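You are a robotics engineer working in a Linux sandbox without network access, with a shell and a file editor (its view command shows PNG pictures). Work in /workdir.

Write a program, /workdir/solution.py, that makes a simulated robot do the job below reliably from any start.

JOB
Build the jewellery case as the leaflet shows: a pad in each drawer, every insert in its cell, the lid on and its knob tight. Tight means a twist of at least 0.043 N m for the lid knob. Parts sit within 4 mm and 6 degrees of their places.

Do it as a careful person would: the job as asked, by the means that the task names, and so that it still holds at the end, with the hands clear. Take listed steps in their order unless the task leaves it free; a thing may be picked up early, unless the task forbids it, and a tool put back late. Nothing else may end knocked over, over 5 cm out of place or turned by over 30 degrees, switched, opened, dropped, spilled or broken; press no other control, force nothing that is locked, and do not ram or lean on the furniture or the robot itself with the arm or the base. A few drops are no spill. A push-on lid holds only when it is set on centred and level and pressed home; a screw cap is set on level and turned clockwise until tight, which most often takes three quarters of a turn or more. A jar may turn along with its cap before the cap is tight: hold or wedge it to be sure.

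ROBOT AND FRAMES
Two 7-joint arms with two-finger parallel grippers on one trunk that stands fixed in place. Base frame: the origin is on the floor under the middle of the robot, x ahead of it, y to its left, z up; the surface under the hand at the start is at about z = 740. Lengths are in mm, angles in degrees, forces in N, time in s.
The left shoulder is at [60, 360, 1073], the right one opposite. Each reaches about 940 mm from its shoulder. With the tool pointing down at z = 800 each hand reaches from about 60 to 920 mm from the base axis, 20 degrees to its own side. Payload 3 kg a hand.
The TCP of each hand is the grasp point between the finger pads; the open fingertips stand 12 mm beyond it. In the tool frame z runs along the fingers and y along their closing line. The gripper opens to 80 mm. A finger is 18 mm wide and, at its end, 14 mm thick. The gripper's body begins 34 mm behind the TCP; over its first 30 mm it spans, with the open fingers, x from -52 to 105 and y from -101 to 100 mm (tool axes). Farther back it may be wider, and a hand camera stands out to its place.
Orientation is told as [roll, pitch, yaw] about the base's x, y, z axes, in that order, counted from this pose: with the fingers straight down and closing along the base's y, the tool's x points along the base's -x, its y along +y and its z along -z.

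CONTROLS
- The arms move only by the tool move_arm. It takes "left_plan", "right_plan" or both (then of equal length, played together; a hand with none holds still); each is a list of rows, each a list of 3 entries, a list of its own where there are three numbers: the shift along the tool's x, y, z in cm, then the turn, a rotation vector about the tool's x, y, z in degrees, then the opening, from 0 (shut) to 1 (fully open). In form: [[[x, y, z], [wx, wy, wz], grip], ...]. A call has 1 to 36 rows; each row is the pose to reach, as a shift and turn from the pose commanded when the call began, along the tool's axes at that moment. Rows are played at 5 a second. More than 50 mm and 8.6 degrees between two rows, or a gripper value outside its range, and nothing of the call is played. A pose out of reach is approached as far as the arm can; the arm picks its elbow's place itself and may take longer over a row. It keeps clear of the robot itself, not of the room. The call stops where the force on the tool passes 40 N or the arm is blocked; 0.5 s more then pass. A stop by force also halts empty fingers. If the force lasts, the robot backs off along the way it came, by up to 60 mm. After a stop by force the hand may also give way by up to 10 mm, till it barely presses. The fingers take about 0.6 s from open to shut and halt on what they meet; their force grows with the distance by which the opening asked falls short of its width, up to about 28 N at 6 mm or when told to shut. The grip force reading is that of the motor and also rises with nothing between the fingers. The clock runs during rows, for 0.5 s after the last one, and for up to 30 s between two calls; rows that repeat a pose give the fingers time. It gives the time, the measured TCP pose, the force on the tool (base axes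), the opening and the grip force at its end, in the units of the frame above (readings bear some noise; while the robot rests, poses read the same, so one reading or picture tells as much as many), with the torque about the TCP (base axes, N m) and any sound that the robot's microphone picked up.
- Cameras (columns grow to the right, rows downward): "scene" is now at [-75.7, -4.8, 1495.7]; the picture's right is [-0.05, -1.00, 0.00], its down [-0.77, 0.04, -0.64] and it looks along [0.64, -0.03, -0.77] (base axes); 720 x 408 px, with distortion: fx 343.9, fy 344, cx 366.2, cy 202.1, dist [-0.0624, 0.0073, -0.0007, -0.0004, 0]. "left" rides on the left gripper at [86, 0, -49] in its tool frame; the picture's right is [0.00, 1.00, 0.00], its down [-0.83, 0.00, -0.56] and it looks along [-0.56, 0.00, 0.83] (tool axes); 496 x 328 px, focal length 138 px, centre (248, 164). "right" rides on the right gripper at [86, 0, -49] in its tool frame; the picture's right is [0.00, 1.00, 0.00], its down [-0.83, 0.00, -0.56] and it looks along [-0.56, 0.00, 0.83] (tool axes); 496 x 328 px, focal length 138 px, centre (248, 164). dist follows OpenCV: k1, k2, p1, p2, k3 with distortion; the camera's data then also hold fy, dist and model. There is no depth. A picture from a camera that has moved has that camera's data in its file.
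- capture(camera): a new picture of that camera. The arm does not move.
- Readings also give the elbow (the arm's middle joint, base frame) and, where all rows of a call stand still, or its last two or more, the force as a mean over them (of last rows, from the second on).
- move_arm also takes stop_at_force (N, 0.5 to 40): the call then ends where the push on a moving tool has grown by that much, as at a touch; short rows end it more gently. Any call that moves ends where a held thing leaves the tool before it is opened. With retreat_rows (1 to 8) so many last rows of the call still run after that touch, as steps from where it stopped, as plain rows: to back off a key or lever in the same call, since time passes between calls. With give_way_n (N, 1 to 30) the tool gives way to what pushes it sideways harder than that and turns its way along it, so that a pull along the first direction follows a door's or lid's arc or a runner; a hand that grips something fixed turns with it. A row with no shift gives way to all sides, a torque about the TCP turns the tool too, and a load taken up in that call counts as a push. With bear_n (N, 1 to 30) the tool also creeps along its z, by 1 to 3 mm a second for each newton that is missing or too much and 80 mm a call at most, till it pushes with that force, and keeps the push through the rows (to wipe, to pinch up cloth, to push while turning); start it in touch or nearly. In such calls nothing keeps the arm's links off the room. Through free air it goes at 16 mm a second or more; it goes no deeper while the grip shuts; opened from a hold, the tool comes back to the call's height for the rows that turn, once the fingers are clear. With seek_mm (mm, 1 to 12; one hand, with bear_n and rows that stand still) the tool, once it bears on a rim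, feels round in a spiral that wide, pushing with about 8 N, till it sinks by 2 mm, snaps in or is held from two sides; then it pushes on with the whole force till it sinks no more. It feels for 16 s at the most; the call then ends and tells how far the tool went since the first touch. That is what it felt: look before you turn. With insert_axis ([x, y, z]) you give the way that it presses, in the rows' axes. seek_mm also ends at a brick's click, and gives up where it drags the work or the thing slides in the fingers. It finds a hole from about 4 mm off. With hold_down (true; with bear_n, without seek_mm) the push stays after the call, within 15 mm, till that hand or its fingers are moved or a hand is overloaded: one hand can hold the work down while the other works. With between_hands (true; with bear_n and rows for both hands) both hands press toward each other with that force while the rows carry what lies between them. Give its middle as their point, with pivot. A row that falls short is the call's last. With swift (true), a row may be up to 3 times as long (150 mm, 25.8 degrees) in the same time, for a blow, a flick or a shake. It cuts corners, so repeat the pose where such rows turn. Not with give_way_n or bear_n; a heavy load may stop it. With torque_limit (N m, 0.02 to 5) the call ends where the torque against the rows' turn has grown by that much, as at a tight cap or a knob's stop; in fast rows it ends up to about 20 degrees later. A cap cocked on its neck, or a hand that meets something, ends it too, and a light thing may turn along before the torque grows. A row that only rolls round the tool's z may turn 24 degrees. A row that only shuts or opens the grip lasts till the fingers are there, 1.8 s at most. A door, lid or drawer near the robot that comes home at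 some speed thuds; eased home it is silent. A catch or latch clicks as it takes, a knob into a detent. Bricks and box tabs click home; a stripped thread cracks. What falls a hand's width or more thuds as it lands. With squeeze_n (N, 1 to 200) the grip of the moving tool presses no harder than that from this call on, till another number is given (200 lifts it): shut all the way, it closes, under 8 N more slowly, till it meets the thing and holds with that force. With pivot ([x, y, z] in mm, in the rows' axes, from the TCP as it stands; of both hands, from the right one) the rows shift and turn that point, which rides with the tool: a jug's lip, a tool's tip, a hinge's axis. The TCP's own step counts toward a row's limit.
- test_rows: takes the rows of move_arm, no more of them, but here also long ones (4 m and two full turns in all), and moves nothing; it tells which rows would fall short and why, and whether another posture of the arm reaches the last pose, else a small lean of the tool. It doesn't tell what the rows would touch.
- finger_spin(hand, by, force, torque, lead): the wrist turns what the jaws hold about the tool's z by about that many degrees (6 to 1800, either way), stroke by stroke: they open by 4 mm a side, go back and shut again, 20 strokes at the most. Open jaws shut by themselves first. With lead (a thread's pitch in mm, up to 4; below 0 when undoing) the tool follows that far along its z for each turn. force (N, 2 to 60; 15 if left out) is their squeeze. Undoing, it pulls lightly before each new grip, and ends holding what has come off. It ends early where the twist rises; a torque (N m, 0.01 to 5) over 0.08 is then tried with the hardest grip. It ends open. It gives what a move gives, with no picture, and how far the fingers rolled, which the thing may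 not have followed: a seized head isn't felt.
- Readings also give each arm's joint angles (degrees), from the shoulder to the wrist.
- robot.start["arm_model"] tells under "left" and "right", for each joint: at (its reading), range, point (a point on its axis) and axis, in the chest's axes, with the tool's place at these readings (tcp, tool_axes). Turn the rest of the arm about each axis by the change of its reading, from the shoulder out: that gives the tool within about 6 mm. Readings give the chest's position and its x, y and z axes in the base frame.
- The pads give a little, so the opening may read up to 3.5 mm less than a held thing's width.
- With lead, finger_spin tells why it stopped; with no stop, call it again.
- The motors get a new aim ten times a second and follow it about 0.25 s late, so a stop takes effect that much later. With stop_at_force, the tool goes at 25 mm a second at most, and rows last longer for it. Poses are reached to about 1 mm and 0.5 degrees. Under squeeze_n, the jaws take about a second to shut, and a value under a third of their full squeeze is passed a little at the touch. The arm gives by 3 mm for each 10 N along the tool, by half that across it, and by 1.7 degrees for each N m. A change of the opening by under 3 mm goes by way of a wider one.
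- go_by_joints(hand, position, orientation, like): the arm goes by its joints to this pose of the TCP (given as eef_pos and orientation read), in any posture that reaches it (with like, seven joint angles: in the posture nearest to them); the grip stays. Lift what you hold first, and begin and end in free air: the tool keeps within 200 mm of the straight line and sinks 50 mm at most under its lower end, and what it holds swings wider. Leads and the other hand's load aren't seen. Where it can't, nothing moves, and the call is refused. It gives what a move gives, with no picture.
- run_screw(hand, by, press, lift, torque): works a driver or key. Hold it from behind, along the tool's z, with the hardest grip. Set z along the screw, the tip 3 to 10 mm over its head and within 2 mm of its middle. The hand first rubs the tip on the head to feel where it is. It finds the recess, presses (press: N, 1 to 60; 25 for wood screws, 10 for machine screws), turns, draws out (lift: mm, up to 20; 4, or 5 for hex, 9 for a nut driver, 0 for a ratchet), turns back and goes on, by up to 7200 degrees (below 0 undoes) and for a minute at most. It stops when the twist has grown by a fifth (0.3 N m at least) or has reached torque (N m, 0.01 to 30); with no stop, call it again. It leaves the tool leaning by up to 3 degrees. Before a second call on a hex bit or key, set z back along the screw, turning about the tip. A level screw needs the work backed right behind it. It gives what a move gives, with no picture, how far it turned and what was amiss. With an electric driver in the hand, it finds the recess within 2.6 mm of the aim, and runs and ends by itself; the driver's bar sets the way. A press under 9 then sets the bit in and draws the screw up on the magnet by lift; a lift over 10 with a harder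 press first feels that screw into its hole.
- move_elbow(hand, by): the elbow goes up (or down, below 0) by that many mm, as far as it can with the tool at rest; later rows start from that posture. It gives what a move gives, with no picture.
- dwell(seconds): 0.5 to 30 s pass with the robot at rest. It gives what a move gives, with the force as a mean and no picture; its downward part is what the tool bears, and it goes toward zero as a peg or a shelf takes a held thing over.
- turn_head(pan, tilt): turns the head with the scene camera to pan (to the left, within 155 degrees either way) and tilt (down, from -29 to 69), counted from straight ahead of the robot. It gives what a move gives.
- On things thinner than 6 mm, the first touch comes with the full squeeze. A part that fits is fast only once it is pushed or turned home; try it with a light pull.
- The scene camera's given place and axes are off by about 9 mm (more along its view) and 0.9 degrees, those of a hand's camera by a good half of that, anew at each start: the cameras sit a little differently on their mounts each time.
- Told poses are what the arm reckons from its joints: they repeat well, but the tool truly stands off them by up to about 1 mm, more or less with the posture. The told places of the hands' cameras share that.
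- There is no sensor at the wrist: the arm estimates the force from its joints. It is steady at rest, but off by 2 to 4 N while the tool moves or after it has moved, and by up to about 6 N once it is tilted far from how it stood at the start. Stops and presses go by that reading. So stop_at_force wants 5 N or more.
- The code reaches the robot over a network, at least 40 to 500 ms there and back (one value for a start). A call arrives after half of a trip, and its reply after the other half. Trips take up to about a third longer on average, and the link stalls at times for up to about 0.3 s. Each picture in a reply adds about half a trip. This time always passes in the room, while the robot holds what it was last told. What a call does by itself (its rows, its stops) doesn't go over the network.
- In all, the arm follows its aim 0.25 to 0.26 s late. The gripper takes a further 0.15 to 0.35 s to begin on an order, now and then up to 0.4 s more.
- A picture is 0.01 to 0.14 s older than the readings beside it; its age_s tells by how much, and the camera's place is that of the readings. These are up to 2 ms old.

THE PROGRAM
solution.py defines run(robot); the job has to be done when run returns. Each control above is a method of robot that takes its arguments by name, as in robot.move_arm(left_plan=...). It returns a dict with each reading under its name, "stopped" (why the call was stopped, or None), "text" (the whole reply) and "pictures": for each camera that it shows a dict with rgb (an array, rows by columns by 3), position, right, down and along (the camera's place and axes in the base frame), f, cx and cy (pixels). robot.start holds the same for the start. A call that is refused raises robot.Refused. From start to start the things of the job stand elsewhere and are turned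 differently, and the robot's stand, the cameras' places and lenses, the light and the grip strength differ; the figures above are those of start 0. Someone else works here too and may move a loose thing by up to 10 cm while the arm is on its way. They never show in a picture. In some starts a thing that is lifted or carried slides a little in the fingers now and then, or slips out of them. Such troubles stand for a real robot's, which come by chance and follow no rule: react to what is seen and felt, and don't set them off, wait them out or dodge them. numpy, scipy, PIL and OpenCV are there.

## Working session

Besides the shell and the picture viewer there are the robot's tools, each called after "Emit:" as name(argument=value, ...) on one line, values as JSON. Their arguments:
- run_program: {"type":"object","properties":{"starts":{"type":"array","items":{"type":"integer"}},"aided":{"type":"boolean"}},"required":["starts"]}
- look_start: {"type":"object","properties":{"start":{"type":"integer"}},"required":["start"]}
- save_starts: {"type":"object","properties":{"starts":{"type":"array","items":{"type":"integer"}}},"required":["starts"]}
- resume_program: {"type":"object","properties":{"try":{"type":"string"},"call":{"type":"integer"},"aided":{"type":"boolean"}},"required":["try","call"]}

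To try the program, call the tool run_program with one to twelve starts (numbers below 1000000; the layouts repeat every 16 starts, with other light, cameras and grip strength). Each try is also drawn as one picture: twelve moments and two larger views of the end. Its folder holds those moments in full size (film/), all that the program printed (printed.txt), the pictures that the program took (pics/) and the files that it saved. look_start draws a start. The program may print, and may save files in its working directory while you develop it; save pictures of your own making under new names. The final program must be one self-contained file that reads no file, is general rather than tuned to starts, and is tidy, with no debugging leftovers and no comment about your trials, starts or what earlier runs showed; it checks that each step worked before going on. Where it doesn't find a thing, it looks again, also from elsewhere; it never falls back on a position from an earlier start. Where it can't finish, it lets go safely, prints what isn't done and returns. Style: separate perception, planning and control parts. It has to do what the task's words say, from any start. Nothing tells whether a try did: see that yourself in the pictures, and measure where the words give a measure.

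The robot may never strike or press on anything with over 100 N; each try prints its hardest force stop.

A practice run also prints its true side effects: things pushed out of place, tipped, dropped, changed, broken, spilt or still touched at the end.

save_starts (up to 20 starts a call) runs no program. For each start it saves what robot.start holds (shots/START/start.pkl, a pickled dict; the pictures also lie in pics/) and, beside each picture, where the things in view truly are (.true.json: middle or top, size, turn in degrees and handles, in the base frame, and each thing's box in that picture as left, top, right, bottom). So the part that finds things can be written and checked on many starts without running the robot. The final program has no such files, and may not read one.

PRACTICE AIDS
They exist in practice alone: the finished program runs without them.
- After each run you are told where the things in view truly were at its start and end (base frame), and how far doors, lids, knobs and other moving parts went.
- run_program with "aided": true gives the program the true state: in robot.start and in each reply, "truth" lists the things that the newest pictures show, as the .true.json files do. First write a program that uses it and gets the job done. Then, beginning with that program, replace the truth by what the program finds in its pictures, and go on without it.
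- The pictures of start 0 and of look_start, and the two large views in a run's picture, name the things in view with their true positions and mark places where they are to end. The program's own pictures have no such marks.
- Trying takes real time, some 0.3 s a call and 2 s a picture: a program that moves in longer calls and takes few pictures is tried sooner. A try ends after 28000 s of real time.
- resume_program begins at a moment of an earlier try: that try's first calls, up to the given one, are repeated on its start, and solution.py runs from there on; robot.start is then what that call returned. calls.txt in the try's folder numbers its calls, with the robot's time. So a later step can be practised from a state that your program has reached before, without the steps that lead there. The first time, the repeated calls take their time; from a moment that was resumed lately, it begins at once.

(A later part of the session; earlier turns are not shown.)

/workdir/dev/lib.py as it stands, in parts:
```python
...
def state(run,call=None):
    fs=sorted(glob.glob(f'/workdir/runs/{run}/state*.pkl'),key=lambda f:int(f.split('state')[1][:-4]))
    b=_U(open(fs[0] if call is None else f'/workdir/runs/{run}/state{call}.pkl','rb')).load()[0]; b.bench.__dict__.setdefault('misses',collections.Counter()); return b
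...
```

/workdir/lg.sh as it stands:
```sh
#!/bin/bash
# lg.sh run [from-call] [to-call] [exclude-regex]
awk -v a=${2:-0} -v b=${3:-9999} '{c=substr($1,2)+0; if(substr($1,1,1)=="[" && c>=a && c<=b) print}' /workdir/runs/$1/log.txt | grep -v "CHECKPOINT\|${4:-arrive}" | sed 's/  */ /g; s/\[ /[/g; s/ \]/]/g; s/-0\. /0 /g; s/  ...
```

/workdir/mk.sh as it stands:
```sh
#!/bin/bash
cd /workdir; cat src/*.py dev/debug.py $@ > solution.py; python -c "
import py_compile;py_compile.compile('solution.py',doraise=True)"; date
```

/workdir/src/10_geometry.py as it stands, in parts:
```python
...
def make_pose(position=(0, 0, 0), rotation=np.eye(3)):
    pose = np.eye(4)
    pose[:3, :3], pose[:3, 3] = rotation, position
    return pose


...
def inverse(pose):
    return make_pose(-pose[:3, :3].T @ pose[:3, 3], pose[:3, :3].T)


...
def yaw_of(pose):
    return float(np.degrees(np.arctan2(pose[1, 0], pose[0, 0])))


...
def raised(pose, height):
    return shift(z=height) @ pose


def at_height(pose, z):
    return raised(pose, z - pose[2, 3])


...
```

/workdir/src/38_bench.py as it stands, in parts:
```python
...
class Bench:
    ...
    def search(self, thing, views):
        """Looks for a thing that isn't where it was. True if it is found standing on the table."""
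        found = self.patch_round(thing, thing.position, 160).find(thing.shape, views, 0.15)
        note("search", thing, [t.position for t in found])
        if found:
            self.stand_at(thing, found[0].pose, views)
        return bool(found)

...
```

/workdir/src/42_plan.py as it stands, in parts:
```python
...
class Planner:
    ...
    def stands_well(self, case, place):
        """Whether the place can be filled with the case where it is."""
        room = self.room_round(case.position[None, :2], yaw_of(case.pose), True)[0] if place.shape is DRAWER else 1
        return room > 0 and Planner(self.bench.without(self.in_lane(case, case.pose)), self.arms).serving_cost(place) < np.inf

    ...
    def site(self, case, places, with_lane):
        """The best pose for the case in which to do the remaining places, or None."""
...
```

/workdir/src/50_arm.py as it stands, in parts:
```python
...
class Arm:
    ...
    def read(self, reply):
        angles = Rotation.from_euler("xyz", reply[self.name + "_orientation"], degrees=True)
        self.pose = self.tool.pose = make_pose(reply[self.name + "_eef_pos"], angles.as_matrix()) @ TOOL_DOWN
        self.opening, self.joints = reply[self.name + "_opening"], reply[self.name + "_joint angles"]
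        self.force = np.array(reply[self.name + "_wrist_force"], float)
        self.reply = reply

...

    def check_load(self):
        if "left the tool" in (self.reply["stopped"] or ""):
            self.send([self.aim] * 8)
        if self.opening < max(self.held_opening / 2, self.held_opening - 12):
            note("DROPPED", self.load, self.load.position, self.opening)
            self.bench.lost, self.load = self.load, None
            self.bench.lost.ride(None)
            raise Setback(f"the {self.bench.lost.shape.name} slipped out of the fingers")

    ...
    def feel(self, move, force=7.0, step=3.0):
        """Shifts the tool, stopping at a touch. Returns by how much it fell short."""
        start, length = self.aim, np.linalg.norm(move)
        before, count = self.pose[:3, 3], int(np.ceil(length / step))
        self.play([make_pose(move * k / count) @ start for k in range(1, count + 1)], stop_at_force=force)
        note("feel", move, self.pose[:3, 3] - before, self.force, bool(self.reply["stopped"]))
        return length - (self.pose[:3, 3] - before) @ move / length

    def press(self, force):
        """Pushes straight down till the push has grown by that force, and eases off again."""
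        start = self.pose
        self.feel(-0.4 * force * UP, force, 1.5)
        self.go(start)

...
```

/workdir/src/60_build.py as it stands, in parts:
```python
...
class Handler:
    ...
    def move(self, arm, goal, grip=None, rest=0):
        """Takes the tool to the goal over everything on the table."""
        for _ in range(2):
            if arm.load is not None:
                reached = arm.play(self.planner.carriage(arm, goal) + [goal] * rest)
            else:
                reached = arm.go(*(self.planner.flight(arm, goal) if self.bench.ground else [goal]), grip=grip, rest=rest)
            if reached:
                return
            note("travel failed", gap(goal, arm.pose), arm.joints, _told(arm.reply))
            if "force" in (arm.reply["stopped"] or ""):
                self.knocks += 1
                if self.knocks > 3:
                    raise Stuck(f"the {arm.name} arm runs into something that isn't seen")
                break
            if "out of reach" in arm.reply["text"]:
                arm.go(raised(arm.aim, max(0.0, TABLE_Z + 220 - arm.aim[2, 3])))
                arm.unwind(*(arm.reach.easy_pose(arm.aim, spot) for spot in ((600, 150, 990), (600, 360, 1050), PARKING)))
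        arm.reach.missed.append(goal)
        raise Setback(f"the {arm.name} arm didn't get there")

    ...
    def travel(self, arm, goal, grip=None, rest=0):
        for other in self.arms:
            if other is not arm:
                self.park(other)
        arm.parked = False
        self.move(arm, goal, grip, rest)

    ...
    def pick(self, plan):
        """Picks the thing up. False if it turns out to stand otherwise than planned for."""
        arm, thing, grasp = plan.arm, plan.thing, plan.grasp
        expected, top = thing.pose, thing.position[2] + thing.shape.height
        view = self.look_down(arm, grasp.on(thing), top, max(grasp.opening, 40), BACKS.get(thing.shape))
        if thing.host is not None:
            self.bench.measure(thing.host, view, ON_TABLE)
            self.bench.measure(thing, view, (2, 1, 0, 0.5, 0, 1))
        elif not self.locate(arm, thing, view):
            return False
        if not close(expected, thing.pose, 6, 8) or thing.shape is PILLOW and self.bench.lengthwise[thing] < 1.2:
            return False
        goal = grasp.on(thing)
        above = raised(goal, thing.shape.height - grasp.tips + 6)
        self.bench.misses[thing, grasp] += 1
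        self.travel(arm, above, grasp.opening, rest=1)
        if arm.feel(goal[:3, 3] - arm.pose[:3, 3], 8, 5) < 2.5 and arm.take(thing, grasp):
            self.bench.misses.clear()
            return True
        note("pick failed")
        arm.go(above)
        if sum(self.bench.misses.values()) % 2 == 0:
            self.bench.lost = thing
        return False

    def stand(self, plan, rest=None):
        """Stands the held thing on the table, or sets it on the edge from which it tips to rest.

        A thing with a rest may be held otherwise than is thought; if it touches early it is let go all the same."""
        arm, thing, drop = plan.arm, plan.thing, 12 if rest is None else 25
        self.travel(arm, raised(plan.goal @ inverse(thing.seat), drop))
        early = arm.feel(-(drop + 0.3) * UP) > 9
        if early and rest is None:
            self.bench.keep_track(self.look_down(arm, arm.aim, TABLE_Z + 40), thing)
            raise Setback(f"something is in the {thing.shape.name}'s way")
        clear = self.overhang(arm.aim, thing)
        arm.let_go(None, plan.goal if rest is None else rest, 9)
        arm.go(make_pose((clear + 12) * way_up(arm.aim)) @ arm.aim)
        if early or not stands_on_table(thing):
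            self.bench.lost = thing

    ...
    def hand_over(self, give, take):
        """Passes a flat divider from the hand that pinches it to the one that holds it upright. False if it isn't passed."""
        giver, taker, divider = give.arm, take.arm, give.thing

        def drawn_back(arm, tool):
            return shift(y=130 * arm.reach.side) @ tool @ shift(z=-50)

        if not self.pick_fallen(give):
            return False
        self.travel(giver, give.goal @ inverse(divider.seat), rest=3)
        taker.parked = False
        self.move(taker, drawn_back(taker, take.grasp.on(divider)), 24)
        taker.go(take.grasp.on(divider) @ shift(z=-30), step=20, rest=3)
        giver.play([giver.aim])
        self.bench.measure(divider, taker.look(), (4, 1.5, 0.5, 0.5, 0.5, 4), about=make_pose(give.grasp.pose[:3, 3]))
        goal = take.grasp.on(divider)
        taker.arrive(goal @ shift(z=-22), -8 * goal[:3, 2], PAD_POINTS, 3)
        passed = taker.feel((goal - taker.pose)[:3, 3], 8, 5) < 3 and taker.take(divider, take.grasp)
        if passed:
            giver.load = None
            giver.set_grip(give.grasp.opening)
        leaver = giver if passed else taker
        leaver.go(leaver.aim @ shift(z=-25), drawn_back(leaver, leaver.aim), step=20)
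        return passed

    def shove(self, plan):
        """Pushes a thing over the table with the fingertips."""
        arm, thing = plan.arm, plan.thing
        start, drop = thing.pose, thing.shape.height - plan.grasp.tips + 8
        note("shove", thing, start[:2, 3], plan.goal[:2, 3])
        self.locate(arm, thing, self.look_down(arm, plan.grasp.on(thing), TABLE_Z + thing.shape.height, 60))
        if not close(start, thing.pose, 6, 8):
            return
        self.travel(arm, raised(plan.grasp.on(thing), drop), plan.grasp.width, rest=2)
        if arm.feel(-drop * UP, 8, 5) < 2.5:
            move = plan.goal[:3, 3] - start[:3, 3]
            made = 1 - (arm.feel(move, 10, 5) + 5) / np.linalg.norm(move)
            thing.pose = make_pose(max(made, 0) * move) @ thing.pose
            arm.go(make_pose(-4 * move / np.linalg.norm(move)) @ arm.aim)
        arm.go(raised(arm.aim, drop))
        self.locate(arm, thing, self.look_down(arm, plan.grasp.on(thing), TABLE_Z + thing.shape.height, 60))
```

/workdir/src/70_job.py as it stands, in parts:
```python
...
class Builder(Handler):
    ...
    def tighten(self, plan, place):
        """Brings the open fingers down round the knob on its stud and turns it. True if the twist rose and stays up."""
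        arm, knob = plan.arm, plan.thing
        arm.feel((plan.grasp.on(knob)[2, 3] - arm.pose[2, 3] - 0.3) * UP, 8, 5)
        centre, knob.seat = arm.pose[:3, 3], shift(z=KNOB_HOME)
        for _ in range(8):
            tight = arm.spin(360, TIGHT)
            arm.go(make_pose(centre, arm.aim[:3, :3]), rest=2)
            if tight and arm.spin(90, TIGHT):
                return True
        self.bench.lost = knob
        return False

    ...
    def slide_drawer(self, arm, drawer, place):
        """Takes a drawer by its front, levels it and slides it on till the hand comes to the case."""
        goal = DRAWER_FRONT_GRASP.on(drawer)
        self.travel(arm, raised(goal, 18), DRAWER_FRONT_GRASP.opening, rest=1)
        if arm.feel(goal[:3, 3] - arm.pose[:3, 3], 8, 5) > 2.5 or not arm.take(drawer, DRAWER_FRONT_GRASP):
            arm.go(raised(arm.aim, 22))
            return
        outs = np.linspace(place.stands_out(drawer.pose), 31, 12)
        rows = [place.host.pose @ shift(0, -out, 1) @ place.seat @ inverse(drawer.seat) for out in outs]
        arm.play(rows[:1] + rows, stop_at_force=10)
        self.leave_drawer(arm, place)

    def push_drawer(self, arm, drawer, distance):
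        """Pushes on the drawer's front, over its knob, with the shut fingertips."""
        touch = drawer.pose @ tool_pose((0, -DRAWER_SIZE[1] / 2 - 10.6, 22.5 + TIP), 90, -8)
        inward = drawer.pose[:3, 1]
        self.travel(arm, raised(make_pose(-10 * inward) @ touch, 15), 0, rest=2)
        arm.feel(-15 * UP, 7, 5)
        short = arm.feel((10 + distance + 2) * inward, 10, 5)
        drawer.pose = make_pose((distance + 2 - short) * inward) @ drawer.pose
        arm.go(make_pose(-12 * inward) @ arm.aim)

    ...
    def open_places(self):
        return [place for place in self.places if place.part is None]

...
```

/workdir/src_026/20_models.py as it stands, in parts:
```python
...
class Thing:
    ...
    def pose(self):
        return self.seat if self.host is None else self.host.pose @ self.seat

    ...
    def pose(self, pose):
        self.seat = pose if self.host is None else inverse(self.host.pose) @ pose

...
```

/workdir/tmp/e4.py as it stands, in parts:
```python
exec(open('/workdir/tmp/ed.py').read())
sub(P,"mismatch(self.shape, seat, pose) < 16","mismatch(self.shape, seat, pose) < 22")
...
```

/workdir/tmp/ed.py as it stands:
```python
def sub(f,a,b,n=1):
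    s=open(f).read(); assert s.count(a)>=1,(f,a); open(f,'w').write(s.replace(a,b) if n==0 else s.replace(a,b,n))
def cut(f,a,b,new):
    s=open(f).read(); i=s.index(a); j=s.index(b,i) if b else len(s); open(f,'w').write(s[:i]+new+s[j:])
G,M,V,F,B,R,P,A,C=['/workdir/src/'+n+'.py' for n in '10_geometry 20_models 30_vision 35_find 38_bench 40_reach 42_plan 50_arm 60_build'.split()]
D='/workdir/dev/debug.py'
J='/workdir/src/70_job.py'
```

```bash
cd /workdir && cat > tmp/t.py <<'EOF'
exec(open('/workdir/dev/lib.py').read())
import re
np.set_printoptions(precision=1,suppress=True,linewidth=200)
for run in sys.argv[1:]:
  fs=sorted(int(re.search(r'state(\d+)',f)[1]) for f in glob.glob(f'/workdir/runs/{run}/state*.pkl'))
  for c in fs[:34]:
    b=state(run,c); print(c,[np.r_[(a.pose-a.aim)[:3,3],gap(a.aim,a.pose)[1]] for a in b.arms])
EOF
python tmp/t.py 027_start71; W=170 ./lg.sh 027_start71 195 232 "JOINTS"
```

```text
23 [array([ 0. , -0.2, -0.3,  0.2]), array([-0.3, -0.1,  0.4,  0.2])]
32 [array([ 0. , -0.2, -0.3,  0.2]), array([ 0.2, -0.5, -0. ,  0.2])]
43 [array([-0.2,  0.5,  0.1,  0.5]), array([ 0. , -0.4, -0.4,  0.4])]
47 [array([-0.1, -0.3, -0.7,  0.3]), array([ 0. , -0.4, -0.4,  0.4])]
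64 [array([-0.4,  0.3, -0.8,  0.1]), array([ 0. , -0.4, -0.4,  0.4])]
74 [array([ 0.3, -0.3,  0.3,  0.4]), array([ 0. , -0.4, -0.4,  0.4])]
83 [array([0.4, 0.5, 0.9, 0.3]), array([ 0. , -0.4, -0.4,  0.4])]
100 [array([-0.4,  0.7, -0.5,  0.1]), array([ 0. , -0.4, -0.4,  0.4])]
109 [array([ 0. ,  0.1, -0.9,  0.2]), array([ 0. , -0.4, -0.4,  0.4])]
130 [array([-2.1,  0.6, -0.9,  0.4]), array([-0.2, -0.2, -0.3,  0.1])]
140 [array([-0.1,  0.5,  1.3,  0.6]), array([-0.5, -0.4, -0.2,  0.3])]
158 [array([ 0.1, -0.1,  0.5,  0. ]), array([-0.5, -0.4, -0.2,  0.3])]
168 [array([-0.2, -0.1,  0.9,  0.1]), array([-1.4, -0.7, -1.1,  0.2])]
182 [array([-0.2, -0.1,  0.9,  0.1]), array([-1.7, -1.1, -1.5,  0.2])]
198 [array([-0.2, -0.1,  0.9,  0.1]), array([-1.7, -0.9, -1.1,  0.2])]
208 [array([-0.2,  0.7, -1.2,  0. ]), array([0.1, 0. , 0.3, 0.3])]
224 [array([0., 0., 0., 0.]), array([-0.5, -1.8, -2.6,  0.5])]
234 [array([0., 0., 0., 0.]), array([-1. , -0.4, -3. ,  0.3])]
250 [array([0., 0., 0., 0.]), array([-0.5, -0.9, -3.2,  0.4])]
258 [array([0., 0., 0., 0.]), array([-0.5, -1.3, -3. ,  0.5])]
268 [array([ 0.4,  0.5, -1.6,  0.2]), array([0.3, 0.1, 0.2, 0.5])]
279 [array([ 1.3,  0.6, -2.8,  0.2]), array([0.3, 0.1, 0.2, 0.5])]
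296 [array([ 0.1, -0.4,  0.5,  0.3]), array([-1.3, -1.5, -4.1,  0.3])]
306 [array([ 0.1, -0.4,  0.5,  0.3]), array([-1.2, -1. , -3.7,  0.5])]
316 [array([ 0.1, -0.4,  0.5,  0.3]), array([-0.8, -0.9, -3.7,  0.2])]
332 [array([ 0.1, -0.4,  0.5,  0.3]), array([-0.9, -0.9, -3.8,  0.3])]
340 [array([-0.8,  0.6, -0.5,  0.3]), array([ 0.9, -0.8, -0.5,  0.2])]
346 [array([-0.7,  0.7, -0.9,  0.2]), array([ 0.9, -0.8, -0.5,  0.2])]
361 [array([-0. ,  0.2, -0.8,  0.2]), array([ 0.9, -0.8, -0.5,  0.2])]
375 [array([ 0.4, -1.4, -0.5,  0.1]), array([ 0.9, -0.8, -0.5,  0.2])]
389 [array([-0.2, -0.4, -0.4,  0. ]), array([ 0.9, -0.8, -0.5,  0.2])]
413 [array([-0.3,  0.1, -1. ,  0.1]), array([-0.8,  0.2, -0.9,  0.2])]
422 [array([-0.3,  0.1, -1. ,  0.1]), array([-0.7,  1.1, -0.3,  0. ])]
443 [array([-0.3,  0.1, -1. ,  0.1]), array([-0.5, -0.5, -0.8,  0. ])]
195 feel [-11.72 43.96 0.] [-11.7 44. 0.6] [1.3 -0.2 -0.1] False
198 standing case 0.80 [0. 0.47 0 0 0 -0.04] v39
198 out -0.50
198 fill a drawer in its bay (0.75,left,[701.39 232.1 740.])
201 standing drawer 0.89 [0.3 -0.79 0 0 0 -0.05] v40
203 feel [-0.23 -0.72 -26.98] [-0.1 -0.8 -27.2] [-0.2 1.2 -0.1] False
204 grip drawer 49.60 50.40 7.20
206 feel [0 0 -12.3] [0.2 -0.1 -11.] [0. 0.7 0.9] True
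208 fill a drawer in its bay (0.40,right,[538.48 -74.58 740.])
209 wound (33.10,27.70,-64.90,112.30,29.50,58.70,-52.50)
210 unwound left (-44.90,14.40,20.20,113.10,-5.90,53.50,-29.10)
212 standing case 0.87 [-0.17 -0.14 0 0 0 0.21] v41
214 standing drawer 0.99 [1.03 -0.33 0 0 0 -0.22] v42
216 feel [0.52 1.18 -15.96] [0. 1. -15.7] [-0.2 1.4 1.] False
217 grip drawer 49.20 50.40 7.10
219 arrive [0.94 2.09 2.84]
220 arrive [0.44 0.4 0.44]
221 arrive [0.34 0.25 0.14]
222 drawer in [-54.37 -76.02 3.89] [-0.6 0.8 0.2] None
226 standing case 0.91 [0.97 0.01 0 0 0 0.46] v43
226 out 75.50
228 feel [0.8 0.73 -15.25] [0.8 -0.2 -14.9] [0.5 2.6 2.2] False
229 grip drawer 49.20 50.40 7.50
230 drawer in [-55.9 -34.86 1.51] [0.6 -2.2 2.2] None
```

```bash
cd /workdir && cat > tmp/e.py <<'EOF'
exec(open('/workdir/tmp/ed.py').read())
sub(C,'''            if reached:
                return
''','''            if reached:
                return arm.true_up()
''')
sub(A,'''    def check_load(self):''','''    def true_up(self):
        """Forgets the drift between the aim and the tool that builds up on a long way."""
        self.aim = make_pose(self.pose[:3, 3], self.aim[:3, :3])

    def check_load(self):''')
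sub(A,'''    def press(self, force):''','''    def feel_to(self, goal, force=8.0, step=5.0):
        """The same, to the position of a pose."""
        return self.feel((goal - self.pose)[:3, 3], force, step)

    def press(self, force):''')
sub(C,'''arm.feel(goal[:3, 3] - arm.pose[:3, 3], 8, 5) < 2.5''','''arm.feel_to(goal) < 2.5''')
sub(C,'''        arm, thing, drop = plan.arm, plan.thing, 12 if rest is None else 25
        self.travel(arm, raised(plan.goal @ inverse(thing.seat), drop))
        early = arm.feel(-(drop + 0.3) * UP) > 9
''','''        arm, thing, goal = plan.arm, plan.thing, plan.goal @ inverse(plan.thing.seat)
        self.travel(arm, raised(goal, 12 if rest is None else 25), rest=1)
        early = arm.feel_to(raised(goal, -0.3), 7, 3) > 9
''')
sub(C,'''taker.feel((goal - taker.pose)[:3, 3], 8, 5) < 3''','''taker.feel_to(goal) < 3''')
sub(C,'''        if arm.feel(-drop * UP, 8, 5) < 2.5:''','''        if arm.feel_to(plan.grasp.on(thing)) < 2.5:''')
sub(J,'''        if arm.feel(goal[:3, 3] - arm.pose[:3, 3], 8, 5) > 2.5 or''','''        if arm.feel_to(goal) > 2.5 or''')
sub(J,'''        self.travel(arm, raised(make_pose(-10 * inward) @ touch, 15), 0, rest=2)
        arm.feel(-15 * UP, 7, 5)
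''','''        ready = make_pose(-10 * inward) @ touch
        self.travel(arm, raised(ready, 15), 0, rest=2)
        arm.feel_to(ready)
''')
sub(J,'''        arm.feel((plan.grasp.on(knob)[2, 3] - arm.pose[2, 3] - 0.3) * UP, 8, 5)
''','''        arm.feel_to(raised(plan.grasp.on(knob), -0.3))
''')
EOF
python tmp/e.py; ./mk.sh; grep -n "feel(" src/*.py
```

```text
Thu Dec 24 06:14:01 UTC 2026
src/50_arm.py:106:    def feel(self, move, force=7.0, step=3.0):
src/50_arm.py:116:        return self.feel((goal - self.pose)[:3, 3], force, step)
src/50_arm.py:121:        self.feel(-0.4 * force * UP, force, 1.5)
src/60_build.py:208:        short = arm.feel(((goal - arm.pose)[:3, 3] @ up - to_table) * up, 7, 3) - to_table
src/60_build.py:258:            made = 1 - (arm.feel(move, 10, 5) + 5) / np.linalg.norm(move)
src/70_job.py:54:        arm.feel(-(short() + (0 if place.shape in DROPPED_IN else 3)) * UP, 7, 2.5)
src/70_job.py:69:            arm.feel((touch[2, 3] - 3 - arm.pose[2, 3]) * UP, force, 3)
src/70_job.py:85:        if arm.feel(-height * UP, 7, 5) < 3:
src/70_job.py:86:            arm.feel(-(slack + 0.6) * back, 7, 3)
src/70_job.py:164:        short = arm.feel((10 + distance + 2) * inward, 10, 5)
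src/70_job.py:349:                    arm.feel((TABLE_Z - arm.aim[2, 3]) * UP, 7, 5)
```

```bash
cd /workdir && cat > tmp/e.py <<'EOF'
exec(open('/workdir/tmp/ed.py').read())
sub(J,'''        arm.feel_to(raised(plan.grasp.on(knob), -0.3))
''','''        arm.feel_to(at_height(arm.pose, plan.grasp.on(knob)[2, 3] - 0.3))
''')
sub(J,'''arm.feel((touch[2, 3] - 3 - arm.pose[2, 3]) * UP, force, 3)''','''arm.feel_to(at_height(arm.pose, touch[2, 3] - 3), force, 3)''')
sub(J,'''arm.feel((TABLE_Z - arm.aim[2, 3]) * UP, 7, 5)''','''arm.feel_to(at_height(arm.pose, TABLE_Z))''')
EOF
python tmp/e.py; ./mk.sh; python - <<'EOF'
import subprocess,sys
print(subprocess.run([sys.executable,'-m','pyflakes','/workdir/solution.py'],capture_output=True,text=True))
EOF
cat > tmp/t.py <<'EOF'
exec(open('/workdir/dev/lib.py').read())
b=state('027_start68',226); print([b.planner.stands_well(b.case,p) for p in b.open_places()][:3])
b=state('027_start68',23); s=b.planner.site(b.case,b.open_places(),True); print(s[:2,3],yaw_of(s))
EOF
python tmp/t.py
```

```text
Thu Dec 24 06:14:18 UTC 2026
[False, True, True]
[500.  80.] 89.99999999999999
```

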